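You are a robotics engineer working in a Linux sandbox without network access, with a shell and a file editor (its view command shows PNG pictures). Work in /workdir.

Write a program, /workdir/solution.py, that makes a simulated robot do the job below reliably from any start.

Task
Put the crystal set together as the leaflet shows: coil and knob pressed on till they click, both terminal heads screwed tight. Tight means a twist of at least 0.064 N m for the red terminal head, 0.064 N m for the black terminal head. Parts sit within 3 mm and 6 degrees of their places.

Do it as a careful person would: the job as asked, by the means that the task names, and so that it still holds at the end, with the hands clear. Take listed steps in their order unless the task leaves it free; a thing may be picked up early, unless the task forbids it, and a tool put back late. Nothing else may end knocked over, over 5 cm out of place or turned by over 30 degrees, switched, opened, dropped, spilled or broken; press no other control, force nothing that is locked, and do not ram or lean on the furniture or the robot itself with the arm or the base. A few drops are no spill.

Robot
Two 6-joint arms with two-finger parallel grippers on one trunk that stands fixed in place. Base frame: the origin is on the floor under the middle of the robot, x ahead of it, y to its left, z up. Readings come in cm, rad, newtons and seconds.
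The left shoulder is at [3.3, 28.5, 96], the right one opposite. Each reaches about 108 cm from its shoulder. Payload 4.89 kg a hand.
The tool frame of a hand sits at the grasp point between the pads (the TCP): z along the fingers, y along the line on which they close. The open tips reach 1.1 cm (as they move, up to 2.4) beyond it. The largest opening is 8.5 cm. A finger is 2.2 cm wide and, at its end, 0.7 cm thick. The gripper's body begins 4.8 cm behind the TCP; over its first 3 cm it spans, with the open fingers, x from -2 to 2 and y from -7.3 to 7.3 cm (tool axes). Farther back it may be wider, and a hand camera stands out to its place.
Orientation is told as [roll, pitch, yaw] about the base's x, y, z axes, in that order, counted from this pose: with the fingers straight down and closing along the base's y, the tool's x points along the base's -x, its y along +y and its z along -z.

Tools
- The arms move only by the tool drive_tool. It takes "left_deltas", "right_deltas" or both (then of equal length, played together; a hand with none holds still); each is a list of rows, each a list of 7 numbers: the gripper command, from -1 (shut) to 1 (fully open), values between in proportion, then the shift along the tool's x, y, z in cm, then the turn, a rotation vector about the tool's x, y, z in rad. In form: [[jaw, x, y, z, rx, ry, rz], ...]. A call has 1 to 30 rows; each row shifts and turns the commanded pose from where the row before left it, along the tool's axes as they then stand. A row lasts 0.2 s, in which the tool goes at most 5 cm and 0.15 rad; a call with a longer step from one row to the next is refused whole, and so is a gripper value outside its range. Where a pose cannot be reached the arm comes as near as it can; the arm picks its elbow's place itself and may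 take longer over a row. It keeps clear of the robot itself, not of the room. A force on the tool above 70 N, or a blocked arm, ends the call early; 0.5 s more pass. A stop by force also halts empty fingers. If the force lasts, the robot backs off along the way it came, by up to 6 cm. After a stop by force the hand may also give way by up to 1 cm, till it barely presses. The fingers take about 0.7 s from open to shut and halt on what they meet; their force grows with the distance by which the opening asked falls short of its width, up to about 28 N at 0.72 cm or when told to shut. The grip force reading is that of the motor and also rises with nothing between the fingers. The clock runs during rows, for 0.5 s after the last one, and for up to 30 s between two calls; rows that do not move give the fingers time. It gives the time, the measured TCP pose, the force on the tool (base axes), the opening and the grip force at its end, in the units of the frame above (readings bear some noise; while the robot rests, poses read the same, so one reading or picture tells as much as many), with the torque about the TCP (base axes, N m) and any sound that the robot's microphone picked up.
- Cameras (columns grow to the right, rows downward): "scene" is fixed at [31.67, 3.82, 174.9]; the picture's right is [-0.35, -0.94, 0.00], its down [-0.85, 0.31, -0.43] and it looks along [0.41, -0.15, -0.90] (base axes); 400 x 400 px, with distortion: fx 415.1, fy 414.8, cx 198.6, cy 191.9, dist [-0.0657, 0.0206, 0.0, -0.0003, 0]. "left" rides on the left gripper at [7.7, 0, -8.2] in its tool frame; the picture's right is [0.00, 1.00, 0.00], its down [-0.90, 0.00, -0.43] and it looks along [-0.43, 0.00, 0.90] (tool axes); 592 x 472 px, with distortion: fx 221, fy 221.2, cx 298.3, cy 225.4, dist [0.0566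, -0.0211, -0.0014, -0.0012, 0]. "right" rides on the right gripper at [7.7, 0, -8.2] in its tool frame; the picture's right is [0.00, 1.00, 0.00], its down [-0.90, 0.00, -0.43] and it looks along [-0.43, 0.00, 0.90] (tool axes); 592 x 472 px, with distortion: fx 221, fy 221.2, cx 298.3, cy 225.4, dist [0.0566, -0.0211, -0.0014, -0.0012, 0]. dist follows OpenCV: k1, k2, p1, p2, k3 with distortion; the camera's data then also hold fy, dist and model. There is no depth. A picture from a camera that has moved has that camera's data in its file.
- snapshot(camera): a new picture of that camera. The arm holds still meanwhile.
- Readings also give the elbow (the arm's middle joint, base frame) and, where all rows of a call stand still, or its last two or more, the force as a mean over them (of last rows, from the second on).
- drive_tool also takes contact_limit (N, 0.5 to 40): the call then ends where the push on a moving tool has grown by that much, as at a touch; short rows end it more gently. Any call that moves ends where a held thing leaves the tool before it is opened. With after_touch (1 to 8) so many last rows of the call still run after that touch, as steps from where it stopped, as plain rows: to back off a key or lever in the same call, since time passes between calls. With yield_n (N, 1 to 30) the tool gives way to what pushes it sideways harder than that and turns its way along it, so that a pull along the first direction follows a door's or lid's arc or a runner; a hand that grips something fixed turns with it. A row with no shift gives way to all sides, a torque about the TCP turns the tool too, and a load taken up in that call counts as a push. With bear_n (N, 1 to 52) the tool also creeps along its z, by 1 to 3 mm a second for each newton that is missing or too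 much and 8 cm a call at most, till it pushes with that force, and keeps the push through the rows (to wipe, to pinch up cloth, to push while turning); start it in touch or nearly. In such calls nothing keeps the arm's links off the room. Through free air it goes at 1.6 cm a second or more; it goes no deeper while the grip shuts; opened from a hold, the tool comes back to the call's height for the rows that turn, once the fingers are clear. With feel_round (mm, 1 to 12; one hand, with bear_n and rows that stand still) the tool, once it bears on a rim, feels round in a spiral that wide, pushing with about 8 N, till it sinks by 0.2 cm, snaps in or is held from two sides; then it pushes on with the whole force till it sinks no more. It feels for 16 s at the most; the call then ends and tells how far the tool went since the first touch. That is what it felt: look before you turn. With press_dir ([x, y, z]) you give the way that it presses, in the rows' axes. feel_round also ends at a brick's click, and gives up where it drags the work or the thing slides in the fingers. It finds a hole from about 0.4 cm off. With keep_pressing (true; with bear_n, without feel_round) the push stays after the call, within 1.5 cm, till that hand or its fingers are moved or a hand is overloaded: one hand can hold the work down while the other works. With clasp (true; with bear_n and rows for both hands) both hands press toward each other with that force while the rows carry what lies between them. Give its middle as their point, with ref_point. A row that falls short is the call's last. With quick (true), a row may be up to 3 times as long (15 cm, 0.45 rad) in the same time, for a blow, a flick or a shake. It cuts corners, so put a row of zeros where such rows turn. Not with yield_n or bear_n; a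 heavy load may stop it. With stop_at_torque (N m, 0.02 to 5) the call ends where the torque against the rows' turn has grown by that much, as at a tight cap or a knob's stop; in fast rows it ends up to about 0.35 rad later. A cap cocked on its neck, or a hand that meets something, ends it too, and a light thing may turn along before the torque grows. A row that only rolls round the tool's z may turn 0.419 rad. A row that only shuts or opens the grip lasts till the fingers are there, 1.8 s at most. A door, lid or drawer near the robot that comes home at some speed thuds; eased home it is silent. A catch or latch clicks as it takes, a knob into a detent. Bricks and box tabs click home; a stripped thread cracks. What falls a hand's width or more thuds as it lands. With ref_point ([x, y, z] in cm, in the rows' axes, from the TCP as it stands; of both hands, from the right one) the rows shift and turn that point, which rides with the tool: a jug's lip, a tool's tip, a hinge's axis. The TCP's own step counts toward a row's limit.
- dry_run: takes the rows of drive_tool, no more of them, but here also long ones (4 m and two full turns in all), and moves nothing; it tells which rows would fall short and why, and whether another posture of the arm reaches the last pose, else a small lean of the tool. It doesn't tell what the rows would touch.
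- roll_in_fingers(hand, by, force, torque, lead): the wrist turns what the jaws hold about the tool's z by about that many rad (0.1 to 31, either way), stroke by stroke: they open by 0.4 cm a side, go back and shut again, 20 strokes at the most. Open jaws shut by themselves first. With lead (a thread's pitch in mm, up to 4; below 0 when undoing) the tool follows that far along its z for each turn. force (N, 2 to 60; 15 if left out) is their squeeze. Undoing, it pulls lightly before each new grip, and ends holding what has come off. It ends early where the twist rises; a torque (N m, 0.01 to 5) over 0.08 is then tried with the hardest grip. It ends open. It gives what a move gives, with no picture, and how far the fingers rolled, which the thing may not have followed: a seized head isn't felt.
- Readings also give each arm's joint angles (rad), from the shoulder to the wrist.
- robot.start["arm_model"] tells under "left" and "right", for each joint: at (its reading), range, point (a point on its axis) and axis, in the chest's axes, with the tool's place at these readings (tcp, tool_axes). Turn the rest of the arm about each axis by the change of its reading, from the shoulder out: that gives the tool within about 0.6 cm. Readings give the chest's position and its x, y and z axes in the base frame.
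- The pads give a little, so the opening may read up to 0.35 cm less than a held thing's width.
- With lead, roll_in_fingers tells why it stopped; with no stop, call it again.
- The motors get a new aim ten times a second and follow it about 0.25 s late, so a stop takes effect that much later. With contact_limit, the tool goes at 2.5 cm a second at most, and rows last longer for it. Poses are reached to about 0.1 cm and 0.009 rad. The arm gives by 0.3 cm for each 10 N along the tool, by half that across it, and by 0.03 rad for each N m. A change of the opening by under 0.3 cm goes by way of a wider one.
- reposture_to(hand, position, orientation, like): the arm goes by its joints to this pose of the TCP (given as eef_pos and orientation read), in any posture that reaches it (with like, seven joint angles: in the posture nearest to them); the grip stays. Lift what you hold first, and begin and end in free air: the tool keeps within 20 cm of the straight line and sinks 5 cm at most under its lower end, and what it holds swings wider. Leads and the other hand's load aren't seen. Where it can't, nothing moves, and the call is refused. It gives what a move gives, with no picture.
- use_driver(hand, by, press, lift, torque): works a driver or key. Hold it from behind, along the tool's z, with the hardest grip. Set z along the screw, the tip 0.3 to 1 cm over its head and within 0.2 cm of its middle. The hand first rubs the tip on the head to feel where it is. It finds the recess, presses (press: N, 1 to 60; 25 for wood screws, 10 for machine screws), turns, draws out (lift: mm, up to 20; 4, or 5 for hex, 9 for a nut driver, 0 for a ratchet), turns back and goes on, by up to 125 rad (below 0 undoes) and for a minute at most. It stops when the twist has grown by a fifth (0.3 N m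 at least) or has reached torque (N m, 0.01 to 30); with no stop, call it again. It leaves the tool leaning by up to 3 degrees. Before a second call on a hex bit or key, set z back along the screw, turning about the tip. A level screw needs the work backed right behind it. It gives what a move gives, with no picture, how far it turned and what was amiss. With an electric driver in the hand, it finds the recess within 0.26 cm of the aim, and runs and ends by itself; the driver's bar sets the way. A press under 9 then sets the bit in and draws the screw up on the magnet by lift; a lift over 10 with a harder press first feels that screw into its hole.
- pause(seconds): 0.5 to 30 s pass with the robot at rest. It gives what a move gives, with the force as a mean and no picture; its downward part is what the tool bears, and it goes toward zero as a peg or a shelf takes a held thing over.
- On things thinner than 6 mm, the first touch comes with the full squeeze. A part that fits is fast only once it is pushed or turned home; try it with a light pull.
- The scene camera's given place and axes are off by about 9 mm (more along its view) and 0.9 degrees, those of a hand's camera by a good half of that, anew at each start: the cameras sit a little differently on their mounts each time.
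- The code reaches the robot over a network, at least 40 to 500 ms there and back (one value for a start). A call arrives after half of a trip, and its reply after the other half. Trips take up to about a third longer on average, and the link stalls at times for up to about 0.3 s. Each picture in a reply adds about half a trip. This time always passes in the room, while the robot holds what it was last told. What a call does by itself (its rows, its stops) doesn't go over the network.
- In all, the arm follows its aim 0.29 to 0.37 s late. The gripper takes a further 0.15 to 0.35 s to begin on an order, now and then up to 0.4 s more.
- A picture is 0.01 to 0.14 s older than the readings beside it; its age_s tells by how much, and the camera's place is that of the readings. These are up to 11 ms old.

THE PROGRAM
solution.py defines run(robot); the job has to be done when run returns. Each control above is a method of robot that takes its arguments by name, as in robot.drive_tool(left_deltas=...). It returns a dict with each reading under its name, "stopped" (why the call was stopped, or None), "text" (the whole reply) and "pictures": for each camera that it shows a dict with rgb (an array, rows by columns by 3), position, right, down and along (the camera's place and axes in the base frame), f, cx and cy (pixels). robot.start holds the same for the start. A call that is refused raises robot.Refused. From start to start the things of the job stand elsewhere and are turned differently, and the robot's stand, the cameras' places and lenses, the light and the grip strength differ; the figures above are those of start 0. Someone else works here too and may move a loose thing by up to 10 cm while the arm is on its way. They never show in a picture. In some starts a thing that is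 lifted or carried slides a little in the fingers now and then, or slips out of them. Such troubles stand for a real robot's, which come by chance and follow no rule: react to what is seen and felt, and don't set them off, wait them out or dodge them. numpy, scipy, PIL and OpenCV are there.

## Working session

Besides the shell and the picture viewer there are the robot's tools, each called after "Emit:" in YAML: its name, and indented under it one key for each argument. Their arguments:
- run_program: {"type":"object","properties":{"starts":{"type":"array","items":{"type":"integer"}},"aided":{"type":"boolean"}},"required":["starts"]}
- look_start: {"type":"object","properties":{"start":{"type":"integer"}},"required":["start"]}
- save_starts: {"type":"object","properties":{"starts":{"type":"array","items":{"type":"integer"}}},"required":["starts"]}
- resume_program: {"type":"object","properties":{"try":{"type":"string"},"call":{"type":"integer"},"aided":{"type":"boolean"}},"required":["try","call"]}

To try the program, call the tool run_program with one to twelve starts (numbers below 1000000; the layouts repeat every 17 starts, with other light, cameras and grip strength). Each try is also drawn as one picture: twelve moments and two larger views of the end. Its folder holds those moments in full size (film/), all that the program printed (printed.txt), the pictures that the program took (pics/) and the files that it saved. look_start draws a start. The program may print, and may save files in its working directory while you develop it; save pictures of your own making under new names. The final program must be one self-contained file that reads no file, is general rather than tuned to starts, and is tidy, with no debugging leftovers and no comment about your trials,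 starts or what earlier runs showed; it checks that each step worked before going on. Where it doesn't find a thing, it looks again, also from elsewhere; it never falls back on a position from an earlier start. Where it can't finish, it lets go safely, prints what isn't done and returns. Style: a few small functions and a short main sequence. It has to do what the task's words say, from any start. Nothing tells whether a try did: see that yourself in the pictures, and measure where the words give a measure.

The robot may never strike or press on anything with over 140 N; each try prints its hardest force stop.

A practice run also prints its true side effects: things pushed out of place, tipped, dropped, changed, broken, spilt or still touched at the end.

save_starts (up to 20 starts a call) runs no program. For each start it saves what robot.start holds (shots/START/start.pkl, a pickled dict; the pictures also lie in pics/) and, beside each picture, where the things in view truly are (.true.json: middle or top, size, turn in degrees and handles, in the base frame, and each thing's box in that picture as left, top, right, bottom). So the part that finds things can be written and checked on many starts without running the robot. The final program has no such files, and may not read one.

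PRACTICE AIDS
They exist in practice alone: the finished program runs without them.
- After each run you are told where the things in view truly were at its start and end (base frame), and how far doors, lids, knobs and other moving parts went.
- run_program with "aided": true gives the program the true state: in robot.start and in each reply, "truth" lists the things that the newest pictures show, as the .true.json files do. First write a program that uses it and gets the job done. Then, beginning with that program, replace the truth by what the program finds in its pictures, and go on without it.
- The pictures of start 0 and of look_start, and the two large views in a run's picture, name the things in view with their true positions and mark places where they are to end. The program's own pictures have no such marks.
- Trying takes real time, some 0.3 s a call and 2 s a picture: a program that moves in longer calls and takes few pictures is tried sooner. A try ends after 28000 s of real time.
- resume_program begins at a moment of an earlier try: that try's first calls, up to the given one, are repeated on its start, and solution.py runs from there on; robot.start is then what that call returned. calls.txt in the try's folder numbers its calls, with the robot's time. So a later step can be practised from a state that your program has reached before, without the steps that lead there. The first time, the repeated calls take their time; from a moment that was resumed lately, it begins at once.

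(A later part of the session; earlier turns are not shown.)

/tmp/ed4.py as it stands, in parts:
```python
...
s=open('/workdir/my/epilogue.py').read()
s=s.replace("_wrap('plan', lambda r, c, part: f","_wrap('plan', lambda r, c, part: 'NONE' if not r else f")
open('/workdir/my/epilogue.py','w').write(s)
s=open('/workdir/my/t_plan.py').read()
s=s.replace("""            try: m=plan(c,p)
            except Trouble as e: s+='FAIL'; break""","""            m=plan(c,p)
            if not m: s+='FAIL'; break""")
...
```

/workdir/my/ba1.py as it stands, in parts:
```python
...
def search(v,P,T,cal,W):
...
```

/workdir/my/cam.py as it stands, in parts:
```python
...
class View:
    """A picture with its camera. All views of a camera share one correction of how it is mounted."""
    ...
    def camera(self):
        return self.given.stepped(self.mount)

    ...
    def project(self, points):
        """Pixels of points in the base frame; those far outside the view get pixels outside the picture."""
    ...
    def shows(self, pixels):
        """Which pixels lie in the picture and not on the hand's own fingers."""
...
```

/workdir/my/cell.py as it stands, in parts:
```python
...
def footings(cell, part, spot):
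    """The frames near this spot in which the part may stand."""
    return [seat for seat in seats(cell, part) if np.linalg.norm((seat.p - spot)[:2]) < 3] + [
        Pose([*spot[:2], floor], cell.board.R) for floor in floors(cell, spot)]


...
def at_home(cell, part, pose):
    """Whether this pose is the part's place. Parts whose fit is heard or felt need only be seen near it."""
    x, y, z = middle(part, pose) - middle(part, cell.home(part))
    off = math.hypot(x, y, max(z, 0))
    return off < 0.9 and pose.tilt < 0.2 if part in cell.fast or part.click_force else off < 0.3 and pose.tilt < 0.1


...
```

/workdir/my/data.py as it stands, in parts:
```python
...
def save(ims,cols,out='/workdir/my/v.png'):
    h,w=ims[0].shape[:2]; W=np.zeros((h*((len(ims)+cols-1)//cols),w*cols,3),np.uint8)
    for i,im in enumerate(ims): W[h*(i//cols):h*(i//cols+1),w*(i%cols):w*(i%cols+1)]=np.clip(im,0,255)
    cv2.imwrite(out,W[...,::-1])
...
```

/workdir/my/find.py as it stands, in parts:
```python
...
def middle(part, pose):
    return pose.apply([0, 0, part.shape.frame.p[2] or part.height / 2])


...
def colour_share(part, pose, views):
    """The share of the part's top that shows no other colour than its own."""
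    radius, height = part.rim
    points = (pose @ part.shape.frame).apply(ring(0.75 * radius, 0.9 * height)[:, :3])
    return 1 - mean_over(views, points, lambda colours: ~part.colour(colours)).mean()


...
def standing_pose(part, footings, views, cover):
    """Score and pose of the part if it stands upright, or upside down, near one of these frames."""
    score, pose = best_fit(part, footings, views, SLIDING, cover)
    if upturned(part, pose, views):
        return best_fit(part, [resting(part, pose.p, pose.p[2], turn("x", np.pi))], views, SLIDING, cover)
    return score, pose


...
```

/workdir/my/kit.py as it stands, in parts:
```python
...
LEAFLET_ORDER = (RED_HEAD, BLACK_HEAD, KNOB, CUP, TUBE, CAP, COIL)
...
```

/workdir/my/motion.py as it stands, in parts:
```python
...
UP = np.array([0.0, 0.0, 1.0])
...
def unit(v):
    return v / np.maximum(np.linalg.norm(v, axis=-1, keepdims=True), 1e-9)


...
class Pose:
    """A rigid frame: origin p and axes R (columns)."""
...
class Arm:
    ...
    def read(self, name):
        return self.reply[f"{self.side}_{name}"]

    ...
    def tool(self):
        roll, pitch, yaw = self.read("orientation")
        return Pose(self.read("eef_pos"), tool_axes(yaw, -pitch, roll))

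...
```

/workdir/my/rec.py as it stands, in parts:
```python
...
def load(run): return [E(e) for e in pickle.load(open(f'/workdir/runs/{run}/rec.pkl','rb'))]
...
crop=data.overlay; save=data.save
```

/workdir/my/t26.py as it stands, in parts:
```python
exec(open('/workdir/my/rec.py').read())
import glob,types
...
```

Emit:
run_program:
  starts: [204,205,206,208,209,211,213,214,216,217,219,220]

```text
start 204: the program ran to its end; ended at 680 s after 346 calls; force stops 0; side effects: none; picture: runs/023_start204/film.png
truly, at the start (base frame, cm): crystal set middle [79.4, 5.5, 78.3], turned 33.0 degrees; crystal cup middle [60.1, 13.5, 76.3], turned -116.0 degrees; glass tube middle [63.1, -14.1, 76.0], turned -86.0 degrees; whisker cap middle [67.4, 13.5, 78.0], turned -44.0 degrees; green ring coil middle [93.1, -10.3, 79.8], turned -44.0 degrees; cream skirted knob middle [87.0, -12.3, 76.1], turned -109.0 degrees; red terminal head middle [52.0, 0.7, 75.9], turned -41.0 degrees; black terminal head middle [61.7, 16.7, 75.9], turned 88.0 degrees; blue t-shirt middle [48.4, 32.6, 78.8]; wash basket middle [47.4, 30.4, 76.5], turned -135.0 degrees; yellow duster middle [70.0, 47.9, 75.8]; teal job board middle [77.1, -1.6, 75.8], turned -44.0 degrees; crystal set leaflet middle [101.7, 17.1, 87.3], turned -43.0 degrees
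truly, at the end (base frame, cm): crystal set middle [79.4, 5.4, 78.3], turned 33.0 degrees; crystal cup middle [74.1, 4.0, 80.9], turned -129.0 degrees; glass tube middle [74.0, 4.0, 81.9], turned -113.0 degrees; whisker cap middle [74.0, 4.0, 84.2], turned -57.0 degrees; green ring coil middle [80.5, 10.7, 84.3], turned 33.0 degrees; cream skirted knob middle [81.6, 3.5, 81.3], turned -84.0 degrees; red terminal head middle [76.1, -2.0, 81.2], turned -43.0 degrees; black terminal head middle [87.5, 5.5, 81.2], turned 18.0 degrees; blue t-shirt middle [48.4, 32.6, 78.8]; wash basket middle [47.4, 30.4, 76.5], turned -135.0 degrees
Trying again: the knob has been moved.
The crystal set is put together.

start 205: the program ran to its end; ended at 879 s after 369 calls; force stops 0; side effects: none; picture: runs/023_start205/film.png
truly, at the start (base frame, cm): crystal set middle [87.8, 15.3, 78.3], turned 129.0 degrees; crystal cup middle [56.9, 6.9, 75.2], turned -150.0 degrees; glass tube middle [58.3, 17.3, 77.1], turned 170.0 degrees; whisker cap middle [71.8, 23.7, 78.0], turned -45.0 degrees; green ring coil middle [97.2, -0.4, 79.8], turned -45.0 degrees; cream skirted knob middle [78.4, -11.7, 76.1], turned -161.0 degrees; red terminal head middle [78.0, 7.8, 75.9], turned 109.0 degrees; black terminal head middle [81.2, 3.5, 75.9], turned 62.0 degrees; blue t-shirt middle [51.9, 43.2, 78.8]; wash basket middle [50.9, 41.0, 76.5], turned -135.0 degrees; crystal set leaflet middle [96.9, 36.7, 87.3], turned -46.0 degrees; yellow duster middle [73.6, 58.5, 75.8]; teal job board middle [81.3, 8.5, 75.8], turned -45.0 degrees
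truly, at the end (base frame, cm): crystal set middle [87.6, 15.5, 78.3], turned 128.0 degrees; crystal cup middle [89.5, 10.4, 80.9], turned -22.0 degrees; glass tube middle [89.4, 10.3, 81.9], turned 164.0 degrees; whisker cap middle [89.4, 10.4, 84.2], turned -51.0 degrees; green ring coil middle [82.3, 16.1, 84.3], turned -52.0 degrees; cream skirted knob middle [89.3, 17.9, 81.3], turned -137.0 degrees; red terminal head middle [95.3, 12.9, 81.2], turned 103.0 degrees; black terminal head middle [86.9, 23.6, 81.2], turned 43.0 degrees; blue t-shirt middle [51.9, 43.2, 78.8]; wash basket middle [50.9, 41.0, 76.5], turned -135.0 degrees
The crystal set is put together.

start 206: the program ran to its end; ended at 604 s after 305 calls; force stops 0; side effects: none; picture: runs/023_start206/film.png
truly, at the start (base frame, cm): crystal set middle [68.5, -5.5, 78.3], turned -139.0 degrees; crystal cup middle [54.6, 14.1, 76.3], turned 32.0 degrees; glass tube middle [75.6, 16.3, 77.1], turned 26.0 degrees; whisker cap middle [63.6, 16.2, 78.0], turned -45.0 degrees; green ring coil middle [89.1, -7.7, 79.8], turned -45.0 degrees; cream skirted knob middle [80.6, -17.7, 76.1], turned 11.0 degrees; red terminal head middle [61.1, 20.7, 75.9], turned -95.0 degrees; black terminal head middle [93.4, -5.0, 75.9], turned 59.0 degrees; blue t-shirt middle [44.9, 36.1, 78.8]; wash basket middle [43.8, 33.9, 76.5], turned -135.0 degrees; teal job board middle [73.2, 1.1, 75.8], turned -45.0 degrees
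truly, at the end (base frame, cm): crystal set middle [68.3, -5.5, 78.3], turned -139.0 degrees; crystal cup middle [73.4, -3.4, 80.9], turned 14.0 degrees; glass tube middle [73.4, -3.5, 81.9], turned 23.0 degrees; whisker cap middle [73.4, -3.5, 84.2], turned -48.0 degrees; green ring coil middle [68.0, -10.9, 84.3], turned 41.0 degrees; cream skirted knob middle [65.9, -4.0, 81.3], turned 22.0 degrees; red terminal head middle [70.5, 2.3, 81.2], turned -4.0 degrees; black terminal head middle [60.3, -6.7, 81.2], turned -138.0 degrees; blue t-shirt middle [44.9, 36.1, 78.8]; wash basket middle [43.8, 33.9, 76.5], turned -135.0 degrees
The crystal set is put together.

start 208: the program ran to its end; ended at 1016 s after 457 calls; force stops 0; side effects: none; picture: runs/023_start208/film.png
truly, at the start (base frame, cm): crystal set middle [82.6, 0.1, 78.3], turned 117.0 degrees; crystal cup middle [53.5, 7.9, 76.3], turned -95.0 degrees; glass tube middle [58.0, -9.8, 77.1], turned -94.0 degrees; whisker cap middle [64.7, 9.5, 78.0], turned -45.0 degrees; green ring coil middle [90.2, -14.5, 79.8], turned -45.0 degrees; cream skirted knob middle [75.6, -24.1, 76.1], turned 127.0 degrees; red terminal head middle [66.6, -25.3, 74.8], turned -26.0 degrees; black terminal head middle [55.9, 14.9, 75.9], turned 106.0 degrees; blue t-shirt middle [44.9, 29.0, 78.8]; wash basket middle [43.8, 26.9, 76.5], turned -135.0 degrees
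truly, at the end (base frame, cm): crystal set middle [82.3, 0.2, 78.3], turned 115.0 degrees; crystal cup middle [82.8, -5.2, 80.9], turned 170.0 degrees; glass tube middle [82.8, -5.3, 81.9], turned -69.0 degrees; whisker cap middle [82.8, -5.3, 84.2], turned -65.0 degrees; green ring coil middle [77.2, 2.1, 84.3], turned -65.0 degrees; cream skirted knob middle [84.5, 2.1, 81.3], turned 110.0 degrees; red terminal head middle [89.1, -4.1, 81.2], turned -60.0 degrees; black terminal head middle [83.4, 8.2, 81.2], turned -4.0 degrees; blue t-shirt middle [44.9, 29.0, 78.8]
Trying again: stopped in row 9 (right hand): the held thing left the tool; the commanded pose is now the measured one.
The crystal set is put together.

start 209: the program ran to its end; ended at 1116 s after 505 calls; force stops 0; side effects: none; picture: runs/023_start209/film.png
truly, at the start (base frame, cm): crystal set middle [90.8, 10.5, 78.3], turned 115.0 degrees; crystal cup middle [75.9, -8.1, 76.3], turned 129.0 degrees; glass tube middle [69.7, 10.2, 77.1], turned -35.0 degrees; whisker cap middle [75.2, 20.2, 78.0], turned -45.0 degrees; green ring coil middle [100.7, -3.8, 79.8], turned -45.0 degrees; cream skirted knob middle [77.4, 2.7, 76.1], turned 17.0 degrees; red terminal head middle [81.7, -9.9, 75.9], turned -60.0 degrees; black terminal head middle [81.7, -18.1, 74.9], turned 139.0 degrees; blue t-shirt middle [55.5, 39.6, 78.8]; wash basket middle [54.4, 37.5, 76.5], turned -135.0 degrees
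truly, at the end (base frame, cm): crystal set middle [90.9, 10.5, 78.3], turned 116.0 degrees; crystal cup middle [91.5, 5.0, 80.9], turned 147.0 degrees; glass tube middle [91.5, 4.9, 81.9], turned -39.0 degrees; whisker cap middle [91.5, 4.9, 84.2], turned -63.0 degrees; green ring coil middle [85.8, 12.3, 84.3], turned 115.0 degrees; cream skirted knob middle [93.1, 12.4, 81.3], turned 12.0 degrees; red terminal head middle [97.8, 6.2, 81.2], turned -49.0 degrees; black terminal head middle [91.9, 18.5, 81.2], turned -52.0 degrees; blue t-shirt middle [55.5, 39.6, 78.8]; wash basket middle [54.4, 37.5, 76.5], turned -135.0 degrees
Trying again: stopped in row 2 (right hand): the held thing left the tool; the commanded pose is now the measured one.
The crystal set is put together.

start 211: the program ran to its end; ended at 815 s after 397 calls; force stops 0; side effects: none; picture: runs/023_start211/film.png
truly, at the start (base frame, cm): crystal set middle [89.0, 8.9, 78.3], turned 26.0 degrees; crystal cup middle [80.7, -1.5, 76.3], turned -128.0 degrees; glass tube middle [58.8, 13.8, 77.1], turned -31.0 degrees; whisker cap middle [75.3, 20.2, 78.0], turned -45.0 degrees; green ring coil middle [100.8, -3.9, 79.8], turned -45.0 degrees; cream skirted knob middle [65.7, 1.2, 76.1], turned -77.0 degrees; red terminal head middle [92.2, -17.7, 75.9], turned -133.0 degrees; black terminal head middle [84.5, 24.4, 75.9], turned -168.0 degrees; blue t-shirt middle [55.5, 39.6, 78.8]; wash basket middle [54.4, 37.5, 76.5], turned -135.0 degrees; yellow duster middle [77.1, 55.0, 75.8]; teal job board middle [84.9, 4.9, 75.8], turned -45.0 degrees
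truly, at the end (base frame, cm): crystal set middle [88.9, 9.0, 78.3], turned 25.0 degrees; crystal cup middle [83.4, 8.4, 80.9], turned 166.0 degrees; glass tube middle [83.4, 8.5, 81.9], turned -51.0 degrees; whisker cap middle [83.4, 8.5, 84.2], turned -65.0 degrees; green ring coil middle [90.9, 14.0, 84.3], turned 25.0 degrees; cream skirted knob middle [90.8, 6.8, 81.3], turned -67.0 degrees; red terminal head middle [84.6, 2.2, 81.2], turned -109.0 degrees; black terminal head middle [97.0, 7.8, 81.2], turned 111.0 degrees; blue t-shirt middle [55.5, 39.6, 78.8]; wash basket middle [54.4, 37.5, 76.5], turned -135.0 degrees
The crystal set is put together.

start 213: the program ran to its end; ended at 783 s after 384 calls; force stops 0; side effects: none; picture: runs/023_start213/film.png
truly, at the start (base frame, cm): crystal set middle [80.6, 0.0, 78.3], turned 64.0 degrees; crystal cup middle [59.1, -9.8, 75.3], turned -151.0 degrees; glass tube middle [67.8, -13.9, 77.1], turned -100.0 degrees; whisker cap middle [66.9, 12.7, 78.0], turned -47.0 degrees; green ring coil middle [91.8, -12.0, 79.8], turned -47.0 degrees; cream skirted knob middle [73.9, -22.2, 76.1], turned -111.0 degrees; red terminal head middle [51.5, 0.4, 75.9], turned -66.0 degrees; black terminal head middle [95.3, -5.5, 75.9], turned 82.0 degrees; blue t-shirt middle [48.4, 32.6, 78.8]; wash basket middle [47.4, 30.4, 76.5], turned -135.0 degrees; yellow duster middle [70.0, 47.9, 75.8]; crystal set leaflet middle [97.6, 25.6, 87.3], turned -53.0 degrees
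truly, at the end (base frame, cm): crystal set middle [80.5, -0.1, 78.3], turned 64.0 degrees; crystal cup middle [76.6, -4.0, 80.9], turned -172.0 degrees; glass tube middle [76.6, -4.1, 81.9], turned -95.0 degrees; whisker cap middle [76.6, -4.1, 84.2], turned -56.0 degrees; green ring coil middle [78.8, 4.9, 84.3], turned 64.0 degrees; cream skirted knob middle [83.4, -0.6, 81.3], turned -93.0 degrees; red terminal head middle [81.5, -8.1, 81.2], turned -76.0 degrees; black terminal head middle [87.4, 4.1, 81.2], turned 58.0 degrees; blue t-shirt middle [48.4, 32.6, 78.8]; wash basket middle [47.4, 30.4, 76.5], turned -135.0 degrees
Trying again: the crystal cup is not where it was expected.
The crystal set is put together.

start 214: the program ran to its end; ended at 650 s after 332 calls; force stops 0; side effects: none; picture: runs/023_start214/film.png
truly, at the start (base frame, cm): crystal set middle [56.7, -42.8, 78.3], turned 99.0 degrees; crystal cup middle [40.9, -42.6, 76.3], turned 11.0 degrees; glass tube middle [34.5, -50.6, 77.1], turned 114.0 degrees; whisker cap middle [52.5, -27.9, 78.0], turned -90.0 degrees; green ring coil middle [53.7, -62.9, 79.8], turned -90.0 degrees; cream skirted knob middle [30.6, -42.3, 75.7], turned 76.0 degrees; red terminal head middle [58.8, -23.1, 75.9], turned 179.0 degrees; black terminal head middle [33.1, -63.3, 75.9], turned 77.0 degrees; blue t-shirt middle [52.2, -1.2, 78.8]; wash basket middle [50.0, -2.0, 76.5], turned -180.0 degrees; teal job board middle [48.6, -45.4, 75.8], turned -90.0 degrees
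truly, at the end (base frame, cm): crystal set middle [56.7, -43.0, 78.3], turned 98.0 degrees; crystal cup middle [55.7, -48.4, 80.9], turned 19.0 degrees; glass tube middle [55.6, -48.4, 81.9], turned 166.0 degrees; whisker cap middle [55.6, -48.5, 84.2], turned -112.0 degrees; green ring coil middle [52.4, -39.8, 84.3], turned -82.0 degrees; cream skirted knob middle [59.4, -41.8, 81.3], turned -5.0 degrees; red terminal head middle [62.0, -49.1, 81.2], turned 156.0 degrees; black terminal head middle [60.1, -35.6, 81.2], turned 132.0 degrees; teal job board middle [48.6, -45.4, 75.8], turned -90.0 degrees
The crystal set is put together.

start 216: the program ran to its end; ended at 929 s after 462 calls; force stops 0; side effects: none; picture: runs/023_start216/film.png
truly, at the start (base frame, cm): crystal set middle [75.7, 2.8, 78.3], turned -45.0 degrees; crystal cup middle [52.0, -1.6, 75.2], turned 9.0 degrees; glass tube middle [69.0, 20.8, 77.1], turned 66.0 degrees; whisker cap middle [64.7, 16.6, 78.0], turned -45.0 degrees; green ring coil middle [90.2, -7.4, 79.8], turned -45.0 degrees; cream skirted knob middle [72.1, -10.4, 76.1], turned -51.0 degrees; red terminal head middle [62.6, -15.1, 74.8], turned -47.0 degrees; black terminal head middle [77.0, 18.9, 75.9], turned -157.0 degrees; blue t-shirt middle [44.9, 36.1, 78.8]; wash basket middle [43.8, 33.9, 76.5], turned -135.0 degrees; teal job board middle [74.2, 1.4, 75.8], turned -45.0 degrees; yellow duster middle [66.5, 51.4, 75.8]
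truly, at the end (base frame, cm): crystal set middle [75.7, 2.9, 78.3], turned -45.0 degrees; crystal cup middle [73.3, 7.9, 80.9], turned -51.0 degrees; glass tube middle [73.2, 7.9, 81.9], turned 81.0 degrees; whisker cap middle [73.2, 7.9, 84.2], turned -45.0 degrees; green ring coil middle [81.1, 2.9, 84.3], turned -45.0 degrees; cream skirted knob middle [74.2, 0.4, 81.3], turned -67.0 degrees; red terminal head middle [67.7, 4.7, 81.2], turned 106.0 degrees; black terminal head middle [77.3, -5.0, 81.2], turned -105.0 degrees; blue t-shirt middle [44.9, 36.1, 78.8]; wash basket middle [43.8, 33.9, 76.5], turned -135.0 degrees
Trying again: the black terminal head is not in the hand.
Trying again: stopped in row 1 (right hand): the held thing left the tool; the commanded pose is now the measured one.
The crystal set is put together.

start 217: the program ran to its end; ended at 828 s after 395 calls; force stops 0; side effects: none; picture: runs/023_start217/film.png
truly, at the start (base frame, cm): crystal set middle [78.6, 16.1, 78.3], turned 84.0 degrees; crystal cup middle [65.2, -1.6, 76.3], turned 29.0 degrees; glass tube middle [61.2, 9.2, 77.1], turned 102.0 degrees; whisker cap middle [64.7, 23.7, 78.0], turned -45.0 degrees; green ring coil middle [90.2, -0.4, 79.8], turned -45.0 degrees; cream skirted knob middle [77.1, -11.4, 76.1], turned 135.0 degrees; red terminal head middle [84.8, -0.1, 75.9], turned -114.0 degrees; black terminal head middle [58.2, -1.1, 74.8], turned -78.0 degrees; blue t-shirt middle [44.9, 43.2, 78.8]; wash basket middle [43.8, 41.0, 76.5], turned -135.0 degrees; yellow duster middle [66.5, 58.5, 75.8]; teal job board middle [74.2, 8.5, 75.8], turned -45.0 degrees; crystal set leaflet middle [95.8, 36.6, 87.3], turned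 -33.0 degrees
truly, at the end (base frame, cm): crystal set middle [78.5, 16.2, 78.3], turned 82.0 degrees; crystal cup middle [76.0, 11.3, 80.9], turned 31.0 degrees; glass tube middle [75.9, 11.3, 81.9], turned 95.0 degrees; whisker cap middle [75.9, 11.3, 84.2], turned -69.0 degrees; green ring coil middle [75.3, 20.5, 84.3], turned -98.0 degrees; cream skirted knob middle [81.4, 16.6, 81.3], turned 157.0 degrees; red terminal head middle [81.8, 8.8, 81.2], turned -108.0 degrees; black terminal head middle [83.8, 22.3, 81.2], turned -86.0 degrees; blue t-shirt middle [44.9, 43.2, 78.8]; wash basket middle [43.8, 41.0, 76.5], turned -135.0 degrees
Trying again: the crystal cup has been moved.
The crystal set is put together.

start 219: the program ran to its end; ended at 906 s after 377 calls; force stops 0; side effects: none; picture: runs/023_start219/film.png
truly, at the start (base frame, cm): crystal set middle [86.0, 13.4, 78.3], turned -131.0 degrees; crystal cup middle [77.1, -0.1, 76.3], turned 21.0 degrees; glass tube middle [66.6, 35.6, 77.1], turned -135.0 degrees; whisker cap middle [68.2, 27.2, 78.0], turned -45.0 degrees; green ring coil middle [93.7, 3.2, 79.8], turned -45.0 degrees; cream skirted knob middle [72.1, -7.5, 75.7], turned -71.0 degrees; red terminal head middle [88.2, 1.1, 75.9], turned -167.0 degrees; black terminal head middle [64.8, 14.9, 75.9], turned -27.0 degrees; blue t-shirt middle [48.4, 46.7, 78.8]; wash basket middle [47.4, 44.5, 76.5], turned -135.0 degrees; yellow duster middle [70.0, 62.0, 75.8]
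truly, at the end (base frame, cm): crystal set middle [86.0, 13.3, 78.3], turned -131.0 degrees; crystal cup middle [90.8, 16.0, 80.9], turned 9.0 degrees; glass tube middle [90.8, 16.0, 81.9], turned 114.0 degrees; whisker cap middle [90.8, 16.1, 84.2], turned -57.0 degrees; green ring coil middle [86.4, 8.0, 84.3], turned 49.0 degrees; cream skirted knob middle [83.4, 14.6, 81.3], turned -83.0 degrees; red terminal head middle [87.2, 21.3, 81.2], turned 139.0 degrees; black terminal head middle [78.2, 11.1, 81.2], turned 7.0 degrees; blue t-shirt middle [48.4, 46.7, 78.8]; wash basket middle [47.4, 44.5, 76.5], turned -135.0 degrees
Trying again: the black terminal head has been moved.
The crystal set is put together.

start 220: the program ran to its end; ended at 650 s after 299 calls; force stops 0; side effects: none; picture: runs/023_start220/film.png
truly, at the start (base frame, cm): crystal set middle [74.6, -13.5, 78.3], turned -134.0 degrees; crystal cup middle [52.9, -3.8, 76.3], turned -174.0 degrees; glass tube middle [79.2, 10.6, 77.1], turned -155.0 degrees; whisker cap middle [68.5, 6.9, 78.0], turned -44.0 degrees; green ring coil middle [94.4, -16.6, 79.8], turned -44.0 degrees; cream skirted knob middle [87.9, -20.3, 76.1], turned -27.0 degrees; red terminal head middle [86.2, -32.2, 75.9], turned -162.0 degrees; black terminal head middle [94.8, -3.2, 75.9], turned 67.0 degrees; blue t-shirt middle [48.4, 25.5, 78.8]; wash basket middle [47.4, 23.3, 76.5], turned -135.0 degrees
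truly, at the end (base frame, cm): crystal set middle [74.6, -13.4, 78.3], turned -135.0 degrees; crystal cup middle [79.5, -11.0, 80.9], turned 170.0 degrees; glass tube middle [79.5, -11.0, 81.9], turned 174.0 degrees; whisker cap middle [79.5, -11.0, 84.2], turned -62.0 degrees; green ring coil middle [74.7, -18.8, 84.3], turned 45.0 degrees; cream skirted knob middle [72.1, -12.0, 81.3], turned -13.0 degrees; red terminal head middle [76.2, -5.5, 81.2], turned -133.0 degrees; black terminal head middle [66.7, -15.2, 81.2], turned 52.0 degrees; blue t-shirt middle [48.4, 25.5, 78.8]
The crystal set is put together.
```

```bash
cd /workdir; ls runs/023_start216 runs/023_start216/film; cat runs/023_start216/printed.txt; python3 -c "
from PIL import Image
print(Image.open('runs/023_start216/film.png').size)"; ls runs/023_start216/pics | tail -4; grep -c . runs/023_start216/calls.txt; tail -3 runs/023_start216/calls.txt
```

```text
runs/023_start216:
calls.txt
film
film.png
pics
printed.txt
solution.py

runs/023_start216/film:
00_0s.png
01_21s.png
02_94s.png
03_123s.png
04_165s.png
05_231s.png
06_292s.png
07_404s.png
08_512s.png
09_637s.png
10_875s.png
11_929s.png
Trying again: the black terminal head is not in the hand.
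Trying again: stopped in row 1 (right hand): the held thing left the tool; the commanded pose is now the measured one.
The crystal set is put together.
(1280, 1000)
506_right.json
506_right.png
508_right.json
508_right.png
462
460 918.3 s drive_tool
461 918.4 s snapshot
462 929.3 s drive_tool
```

View /workdir/runs/023_start216/film.png

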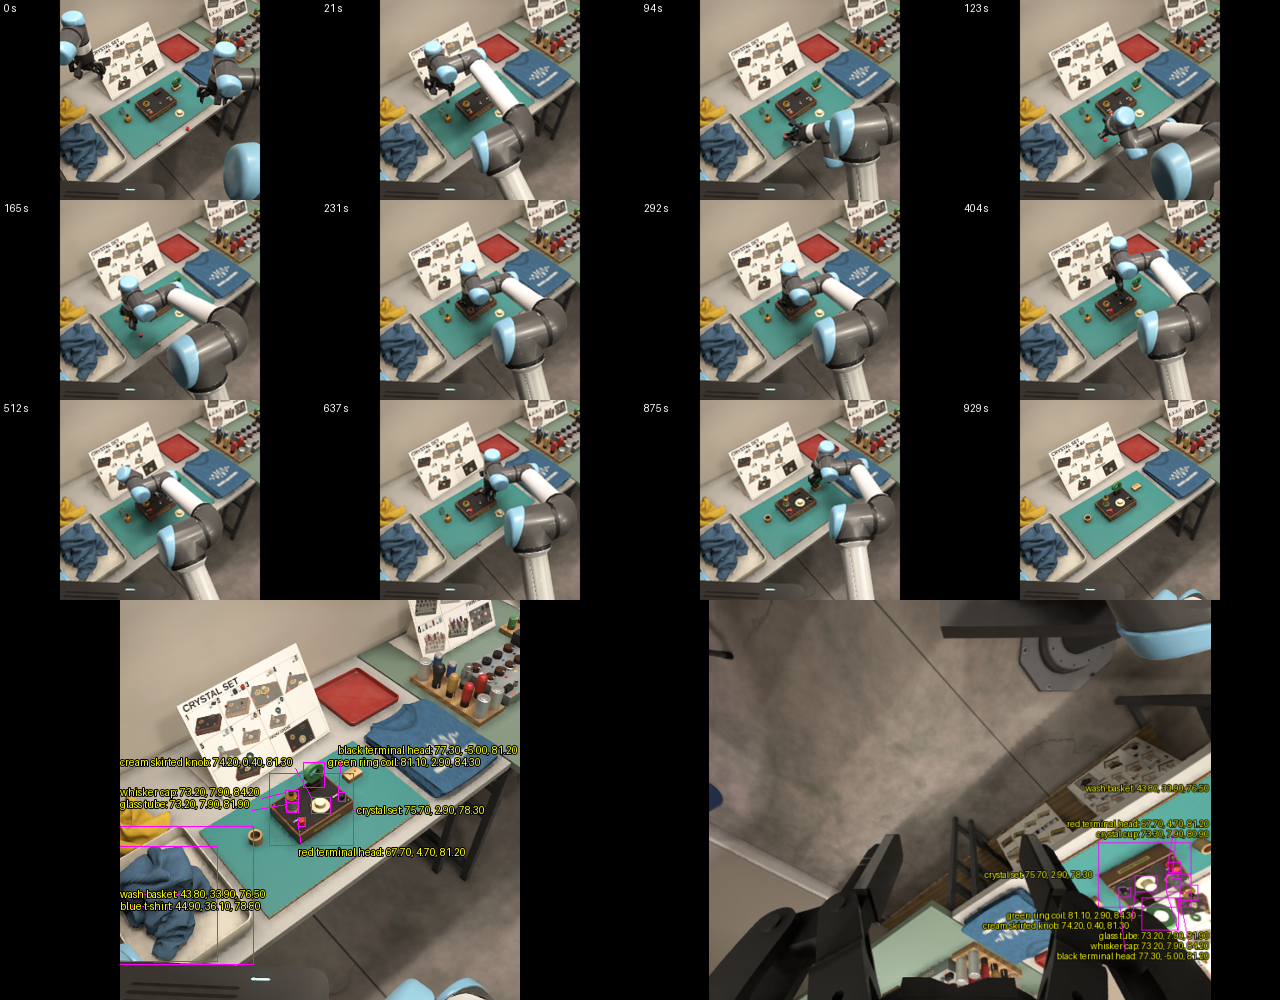

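```bash
cd /workdir; cat > my/ends.py <<'EOF'
"""stdin: one line per start: start bx by yaw, then x y z of cup tube cap coil knob red black, coil yaw"""
import sys,numpy as np
H=dict(cup=(-5.2,1.8,80.9),tube=(-5.2,1.8,81.9),cap=(-5.2,1.8,84.2),coil=(3.78,3.8,84.3),knob=(.8,-2.8,81.3),red=(-6.8,-4.4,81.2),black=(6.8,-4.4,81.2))
for l in sys.stdin:
    v=np.array(l.split(),float); a=np.radians(v[3]); R=np.array([[np.cos(a),-np.sin(a)],[np.sin(a),np.cos(a)]]); o=[]
    for (n,h),p in zip(H.items(),v[4:25].reshape(7,3)): o.append(f'{n} {10*np.linalg.norm(np.r_[R.T@(p[:2]-v[1:3]),p[2]]-h):.1f}')
    print(int(v[0]),*o,'mm; coil turn',(v[25]-v[3]+90)%180-90)
EOF
python3 my/ends.py <<'EOF'
204 79.4 5.4 33 74.1 4.0 80.9 74.0 4.0 81.9 74.0 4.0 84.2 80.5 10.7 84.3 81.6 3.5 81.3 76.1 -2.0 81.2 87.5 5.5 81.2 33
205 87.6 15.5 128 89.5 10.4 80.9 89.4 10.3 81.9 89.4 10.4 84.2 82.3 16.1 84.3 89.3 17.9 81.3 95.3 12.9 81.2 86.9 23.6 81.2 -52
206 68.3 -5.5 -139 73.4 -3.4 80.9 73.4 -3.5 81.9 73.4 -3.5 84.2 68.0 -10.9 84.3 65.9 -4.0 81.3 70.5 2.3 81.2 60.3 -6.7 81.2 41
208 82.3 0.2 115 82.8 -5.2 80.9 82.8 -5.3 81.9 82.8 -5.3 84.2 77.2 2.1 84.3 84.5 2.1 81.3 89.1 -4.1 81.2 83.4 8.2 81.2 -65
209 90.9 10.5 116 91.5 5.0 80.9 91.5 4.9 81.9 91.5 4.9 84.2 85.8 12.3 84.3 93.1 12.4 81.3 97.8 6.2 81.2 91.9 18.5 81.2 115
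211 88.9 9.0 25 83.4 8.4 80.9 83.4 8.5 81.9 83.4 8.5 84.2 90.9 14.0 84.3 90.8 6.8 81.3 84.6 2.2 81.2 97.0 7.8 81.2 25
213 80.5 -0.1 64 76.6 -4.0 80.9 76.6 -4.1 81.9 76.6 -4.1 84.2 78.8 4.9 84.3 83.4 -0.6 81.3 81.5 -8.1 81.2 87.4 4.1 81.2 64
214 56.7 -43.0 98 55.7 -48.4 80.9 55.6 -48.4 81.9 55.6 -48.5 84.2 52.4 -39.8 84.3 59.4 -41.8 81.3 62.0 -49.1 81.2 60.1 -35.6 81.2 -82
216 75.7 2.9 -45 73.3 7.9 80.9 73.2 7.9 81.9 73.2 7.9 84.2 81.1 2.9 84.3 74.2 0.4 81.3 67.7 4.7 81.2 77.3 -5.0 81.2 -45
217 78.5 16.2 82 76.0 11.3 80.9 75.9 11.3 81.9 75.9 11.3 84.2 75.3 20.5 84.3 81.4 16.6 81.3 81.8 8.8 81.2 83.8 22.3 81.2 -98
219 86.0 13.3 -131 90.8 16.0 80.9 90.8 16.0 81.9 90.8 16.1 84.2 86.4 8.0 84.3 83.4 14.6 81.3 87.2 21.3 81.2 78.2 11.1 81.2 49
220 74.6 -13.4 -135 79.5 -11.0 80.9 79.5 -11.0 81.9 79.5 -11.0 84.2 74.7 -18.8 84.3 72.1 -12.0 81.3 76.2 -5.5 81.2 66.7 -15.2 81.2 52
EOF
cat > my/last.py <<'EOF'
import glob,sys,cv2,numpy as np
ims=[]
for d in sorted(glob.glob('/workdir/runs/'+sys.argv[1]+'_*')):
    f=sorted(glob.glob(d+'/pics/*.png'),key=lambda s:int(s.split('/')[-1].split('_')[0]))[-1]
    im=cv2.resize(cv2.imread(f)[130:430,130:470],None,fx=1.3,fy=1.3,interpolation=cv2.INTER_CUBIC); cv2.putText(im,d.split('start')[1],(5,25),0,.8,(0,255,255),2); ims.append(im)
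while len(ims)%4: ims.append(ims[0]*0)
cv2.imwrite('/workdir/my/v.png',np.vstack([np.hstack(ims[i:i+4]) for i in range(0,len(ims),4)]))
EOF
python3 my/last.py 023
```

```text
204 cup 0.9 tube 1.0 cap 1.0 coil 0.5 knob 0.1 red 0.1 black 0.9 mm; coil turn 0.0
205 cup 1.6 tube 0.2 cap 1.1 coil 0.4 knob 0.5 red 0.7 black 0.4 mm; coil turn 0.0
206 cup 0.5 tube 0.5 cap 0.5 coil 0.8 knob 1.0 red 0.5 black 0.6 mm; coil turn 0.0
208 cup 1.0 tube 0.7 cap 0.7 coil 1.0 knob 0.1 red 0.6 black 0.3 mm; coil turn 0.0
209 cup 0.7 tube 1.5 cap 1.5 coil 0.7 knob 0.6 red 1.2 black 0.5 mm; coil turn -1.0
211 cup 0.4 tube 0.7 cap 0.7 coil 1.8 knob 0.1 red 0.6 black 1.2 mm; coil turn 0.0
213 cup 0.2 tube 1.2 cap 1.2 coil 0.9 knob 0.3 red 0.5 black 0.4 mm; coil turn 0.0
214 cup 0.6 tube 0.4 cap 1.1 coil 0.2 knob 0.4 red 0.2 black 0.5 mm; coil turn 0.0
216 cup 0.5 tube 1.1 cap 1.1 coil 0.4 knob 1.0 red 1.3 black 1.0 mm; coil turn 0.0
217 cup 0.1 tube 0.9 cap 0.9 coil 0.5 knob 0.2 red 1.2 black 0.2 mm; coil turn 0.0
219 cup 0.5 tube 0.5 cap 0.6 coil 0.5 knob 0.8 red 0.6 black 0.5 mm; coil turn 0.0
220 cup 0.5 tube 0.5 cap 0.5 coil 0.9 knob 0.5 red 1.0 black 1.0 mm; coil turn 7.0
```

View /workdir/my/v.png

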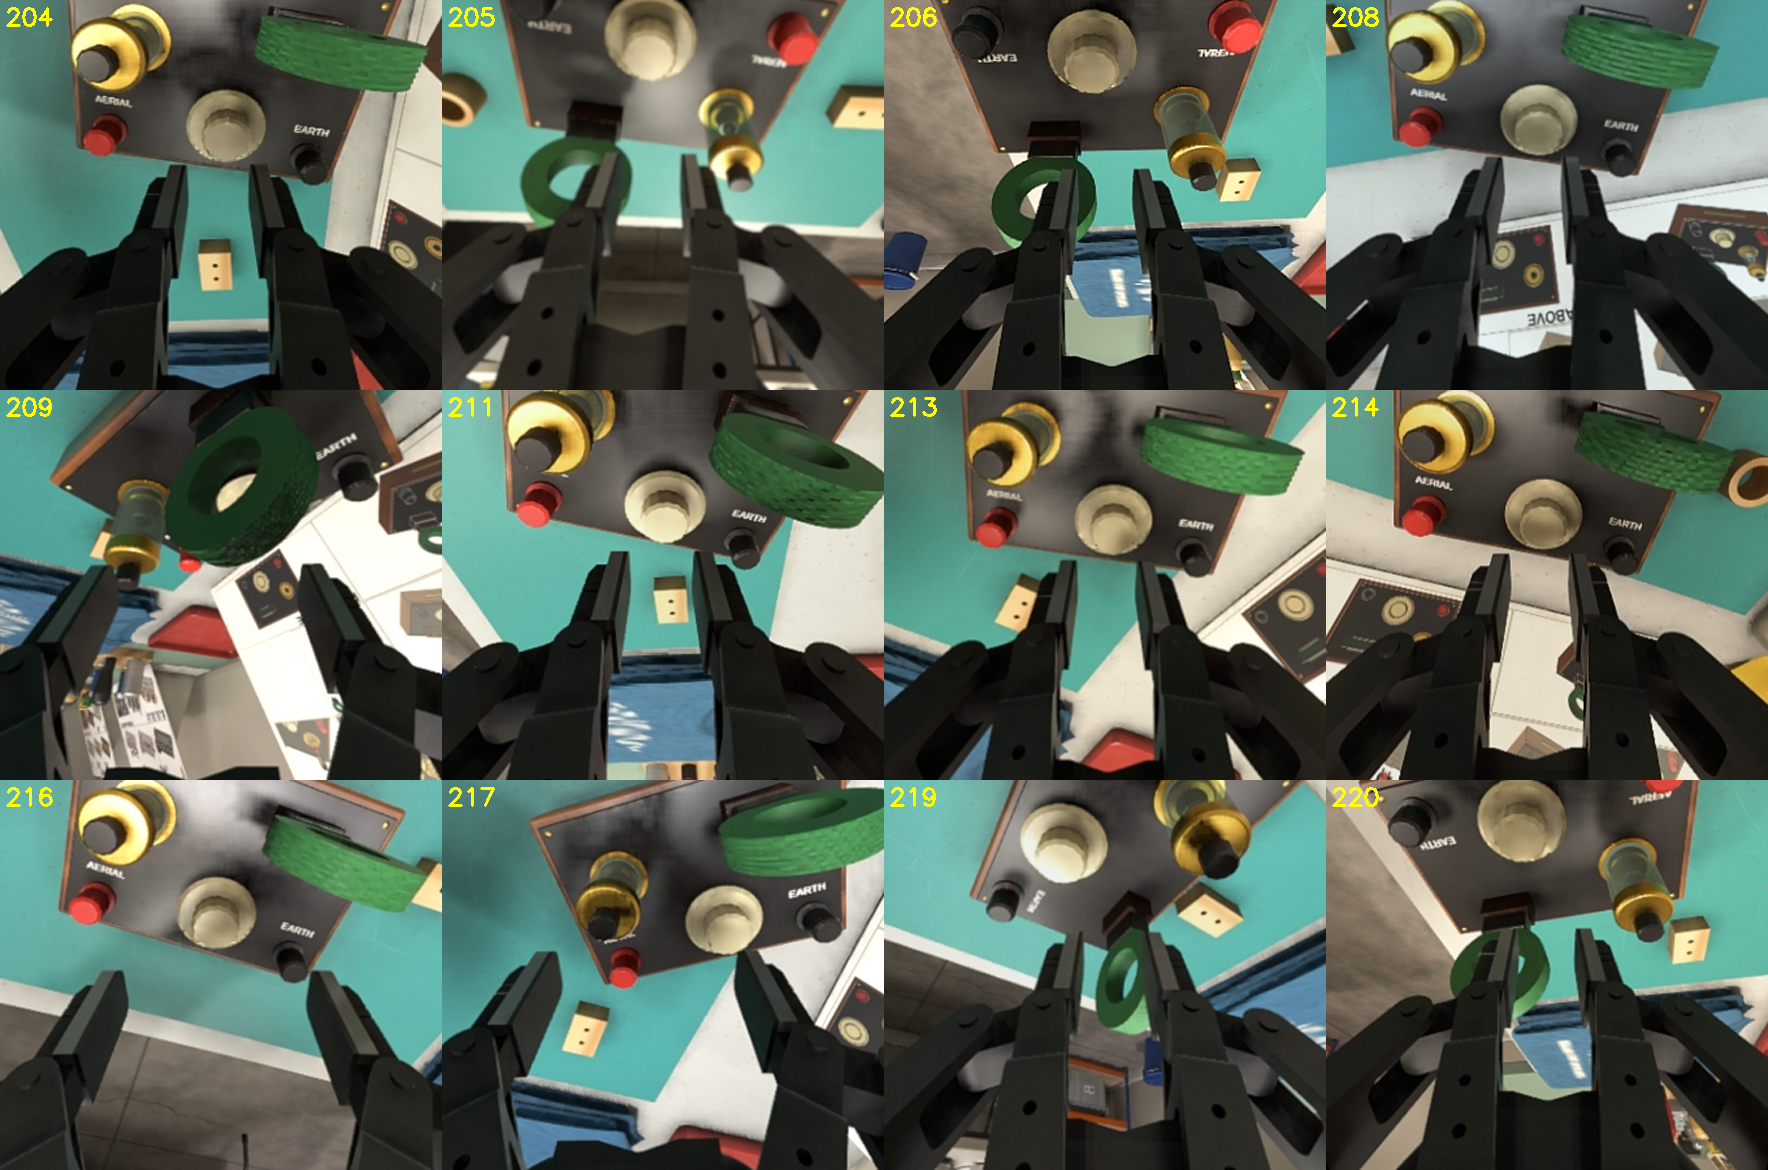

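```bash
cd /workdir; cat runs/023_start216/pics/508_right.json | head -c 600; echo; cat > my/cupcheck.py <<'EOF'
"""stdin: start x y (true cup at the end). Crops the first two close views aimed at the seated cup."""
exec(open('/workdir/my/rec.py').read())
import glob,json
ims=[]
for l in sys.stdin:
    s,x,y=l.split(); c=np.array([float(x),float(y),80.9]); n=0
    for f in sorted(glob.glob(f'/workdir/runs/{sys.argv[1]}_start{s}/pics/*.json'),key=lambda s:int(s.split('/')[-1].split('_')[0])):
        j=json.load(open(f)); j['position']=j.get('position',j.get('pos'))
        v=View(dict(j,rgb=cv2.imread(f[:-4]+'png')[...,::-1].copy()),np.zeros(6))
        if 'scene' in f: continue
        d=unit(v.tool.R@np.array([-.3,0,1]))
        if np.linalg.norm(v.camera.p+19*d-c)<1.0:
            im=crop(v,c[None]+99,c,50,150); cv2.putText(im,s,(2,14),0,.5,(255,255,0),1); ims.append(im); n+=1
            if n==2: break
save(ims,8)
EOF
python3 my/cupcheck.py 023 <<'EOF'
204 74.1 4.0
205 89.5 10.4
206 73.4 -3.4
208 82.8 -5.2
209 91.5 5.0
211 83.4 8.4
213 76.6 -4.0
214 55.7 -48.4
216 73.3 7.9
217 76.0 11.3
219 90.8 16.0
220 79.5 -11.0
EOF
```

```text
{"position": [78.08, 7.77, 97.9], "right": [0.8977, -0.4406, -0.0025], "down": [-0.3979, -0.8129, 0.4254], "along": [-0.1894, -0.3809, -0.905], "f": 221.0, "cx": 298.3, "cy": 225.4, "fy": 221.2, "dist": [0.0566, -0.0211, -0.0014, -0.0012, 0], "model": "radial", "age_s": 0.043}
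```

View /workdir/my/v.png

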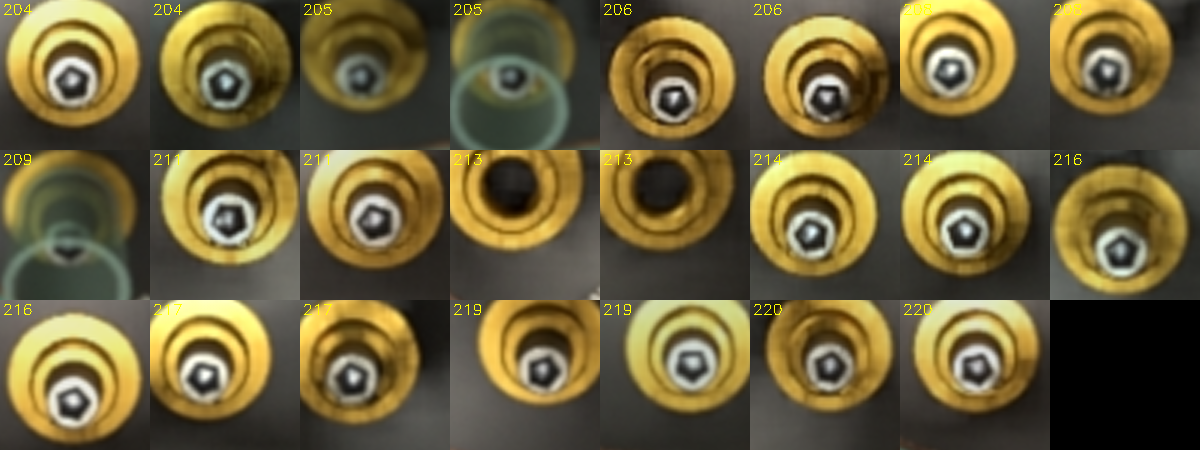

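```bash
cd /workdir; sed 's/if n==2: break/if n==8: break/' my/cupcheck.py > /tmp/cc.py; echo "213 76.6 -4.0" | python3 /tmp/cc.py 023; cat > my/t28.py <<'EOF'
"""scores of parts at their empty seats"""
exec(open('/workdir/my/rec.py').read())
import glob,types,collections
D=collections.defaultdict(list)
for d in sorted(g for a in sys.argv[1:] for g in glob.glob('/workdir/runs/'+a+'*')):
    run=d.split('/')[-1]; R=load(run); snaps=[]; k=0; seen=collections.Counter()
    for l in open(d+'/log.txt'):
        m=re.search(r' snap (\d+) ',l)
        if m: snaps.append(int(m[1]))
        if '>> fallen_pose' in l: k=5
        if '>> examine' in l or 'TROUBLE in examine' in l:
            n=k or 2; k=0; G=[R[i] for i in snaps[-n:]]; B=G[-1]['B']; T={}
            for e in G: T.update(e['T'])
            V=None
            for p in LEAFLET_ORDER:
                home=B@Pose(p.home); mid=middle(p,home); t=T.get(p.name)
                if seen[p]>=2 or not t or np.linalg.norm((mid-t['centre'])[:2])<5: continue
                V=V or [e['view'] for e in G]
                if np.linalg.norm(V[0].camera.p+19*unit(V[0].tool.R@np.array([-.3,0,1]))-mid)>8.5 or not all(v.shows(v.project(mid)) for v in V[:2]): continue
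                seen[p]+=1
                cover=[(q.shape,z) for q,z in G[-1]['PL'].items() if q is not p]
                cell=types.SimpleNamespace(home=lambda part,screwed=False:B@Pose(part.home-UP*.5*screwed),base=B,board=Pose(*G[-1]['board']),fast=set())
                s,pose=standing_pose(p,footings(cell,p,mid),V,cover)
                D[p.name].append((round(s,2),round(colour_share(p,pose,V),2),bool(at_home(cell,p,pose)),round(pose.p[2],1),len(V),run))
for n,v in D.items(): print(n,len(v),*sorted(v,reverse=True)[:5],sep='\n   ')
EOF
export OMP_NUM_THREADS=1 OPENBLAS_NUM_THREADS=1; python3 my/t28.py 018 > /tmp/a.txt & python3 my/t28.py 019; wait; cat /tmp/a.txt
```

```text
knob
   24
   (np.float64(0.15), np.float64(0.32), True, np.float64(80.3), 5, '019_start77')
   (np.float64(0.15), np.float64(0.04), True, np.float64(80.3), 5, '019_start78')
   (np.float64(0.13), np.float64(0.95), True, np.float64(80.3), 2, '019_start68')
   (np.float64(0.12), np.float64(0.29), True, np.float64(80.3), 2, '019_start69')
   (np.float64(0.12), np.float64(0.0), True, np.float64(80.3), 2, '019_start73')
crystal cup
   24
   (np.float64(0.53), np.float64(0.75), False, np.float64(81.7), 2, '019_start72')
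   (np.float64(0.52), np.float64(0.67), True, np.float64(79.7), 2, '019_start77')
   (np.float64(0.5), np.float64(0.42), False, np.float64(79.6), 2, '019_start78')
   (np.float64(0.46), np.float64(0.62), False, np.float64(81.6), 2, '019_start72')
   (np.float64(0.46), np.float64(0.5), True, np.float64(79.7), 2, '019_start70')
glass tube
   24
   (np.float64(0.36), np.float64(0.94), False, np.float64(79.9), 2, '019_start78')
   (np.float64(0.34), np.float64(0.94), False, np.float64(79.6), 2, '019_start70')
   (np.float64(0.33), np.float64(0.91), False, np.float64(79.6), 2, '019_start70')
   (np.float64(0.32), np.float64(1.0), False, np.float64(79.6), 2, '019_start72')
   (np.float64(0.31), np.float64(1.0), True, np.float64(79.9), 2, '019_start72')
whisker cap
   24
   (np.float64(0.41), np.float64(0.86), False, np.float64(79.6), 2, '019_start75')
   (np.float64(0.4), np.float64(0.66), False, np.float64(79.6), 2, '019_start70')
   (np.float64(0.4), np.float64(0.52), False, np.float64(79.6), 2, '019_start77')
   (np.float64(0.38), np.float64(0.79), False, np.float64(79.6), 2, '019_start70')
   (np.float64(0.34), np.float64(0.89), False, np.float64(79.6), 2, '019_start67')
red terminal head
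   2
   (np.float64(0.35), np.float64(0.48), False, np.float64(79.6), 5, '019_start77')
   (np.float64(0.22), np.float64(0.1), True, np.float64(79.6), 5, '019_start66')
black terminal head
   4
   (np.float64(0.36), np.float64(0.33), False, np.float64(79.6), 5, '019_start67')
   (np.float64(0.26), np.float64(0.5), True, np.float64(79.6), 5, '019_start77')
   (np.float64(0.24), np.float64(0.39), False, np.float64(79.6), 5, '019_start66')
   (np.float64(0.23), np.float64(0.56), False, np.float64(79.6), 5, '019_start73')
coil
   11
   (np.float64(0.23), np.float64(0.0), True, np.float64(79.9), 5, '019_start78')
   (np.float64(0.22), np.float64(0.0), True, np.float64(79.9), 2, '019_start69')
   (np.float64(0.2), np.float64(0.0), True, np.float64(79.9), 5, '019_start77')
   (np.float64(0.2), np.float64(0.0), True, np.float64(79.9), 2, '019_start77')
   (np.float64(0.16), np.float64(0.0), True, np.float64(79.9), 5, '019_start73')
crystal cup
   24
   (np.float64(0.64), np.float64(0.83), False, np.float64(81.6), 2, '018_start57')
   (np.float64(0.58), np.float64(0.71), False, np.float64(81.6), 2, '018_start60')
   (np.float64(0.58), np.float64(0.67), False, np.float64(81.6), 2, '018_start60')
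   (np.float64(0.57), np.float64(0.71), True, np.float64(79.6), 2, '018_start57')
   (np.float64(0.53), np.float64(0.92), False, np.float64(81.6), 2, '018_start55')
glass tube
   24
   (np.float64(0.37), np.float64(0.8), True, np.float64(79.9), 2, '018_start61')
   (np.float64(0.35), np.float64(0.91), False, np.float64(79.6), 2, '018_start61')
   (np.float64(0.34), np.float64(0.98), False, np.float64(79.6), 2, '018_start53')
   (np.float64(0.34), np.float64(0.59), False, np.float64(79.6), 2, '018_start63')
   (np.float64(0.33), np.float64(0.96), False, np.float64(79.6), 2, '018_start53')
knob
   24
   (np.float64(0.13), np.float64(1.0), True, np.float64(80.3), 2, '018_start64')
   (np.float64(0.13), np.float64(0.59), True, np.float64(80.3), 2, '018_start57')
   (np.float64(0.13), np.float64(0.27), True, np.float64(80.3), 2, '018_start55')
   (np.float64(0.13), np.float64(0.03), True, np.float64(80.3), 2, '018_start64')
   (np.float64(0.12), np.float64(1.0), True, np.float64(79.6), 2, '018_start62')
whisker cap
   24
   (np.float64(0.42), np.float64(0.54), True, np.float64(79.6), 2, '018_start51')
   (np.float64(0.39), np.float64(0.84), False, np.float64(79.6), 2, '018_start64')
   (np.float64(0.39), np.float64(0.62), False, np.float64(79.6), 2, '018_start57')
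   (np.float64(0.39), np.float64(0.61), False, np.float64(79.6), 2, '018_start60')
   (np.float64(0.38), np.float64(0.89), False, np.float64(79.6), 2, '018_start63')
coil
   5
   (np.float64(0.3), np.float64(0.0), False, np.float64(79.9), 2, '018_start55')
   (np.float64(0.19), np.float64(0.0), True, np.float64(79.9), 5, '018_start51')
   (np.float64(0.18), np.float64(0.0), True, np.float64(79.9), 5, '018_start51')
   (np.float64(0.18), np.float64(0.0), True, np.float64(79.9), 2, '018_start52')
   (np.float64(0.17), np.float64(0.0), True, np.float64(79.9), 2, '018_start57')
```

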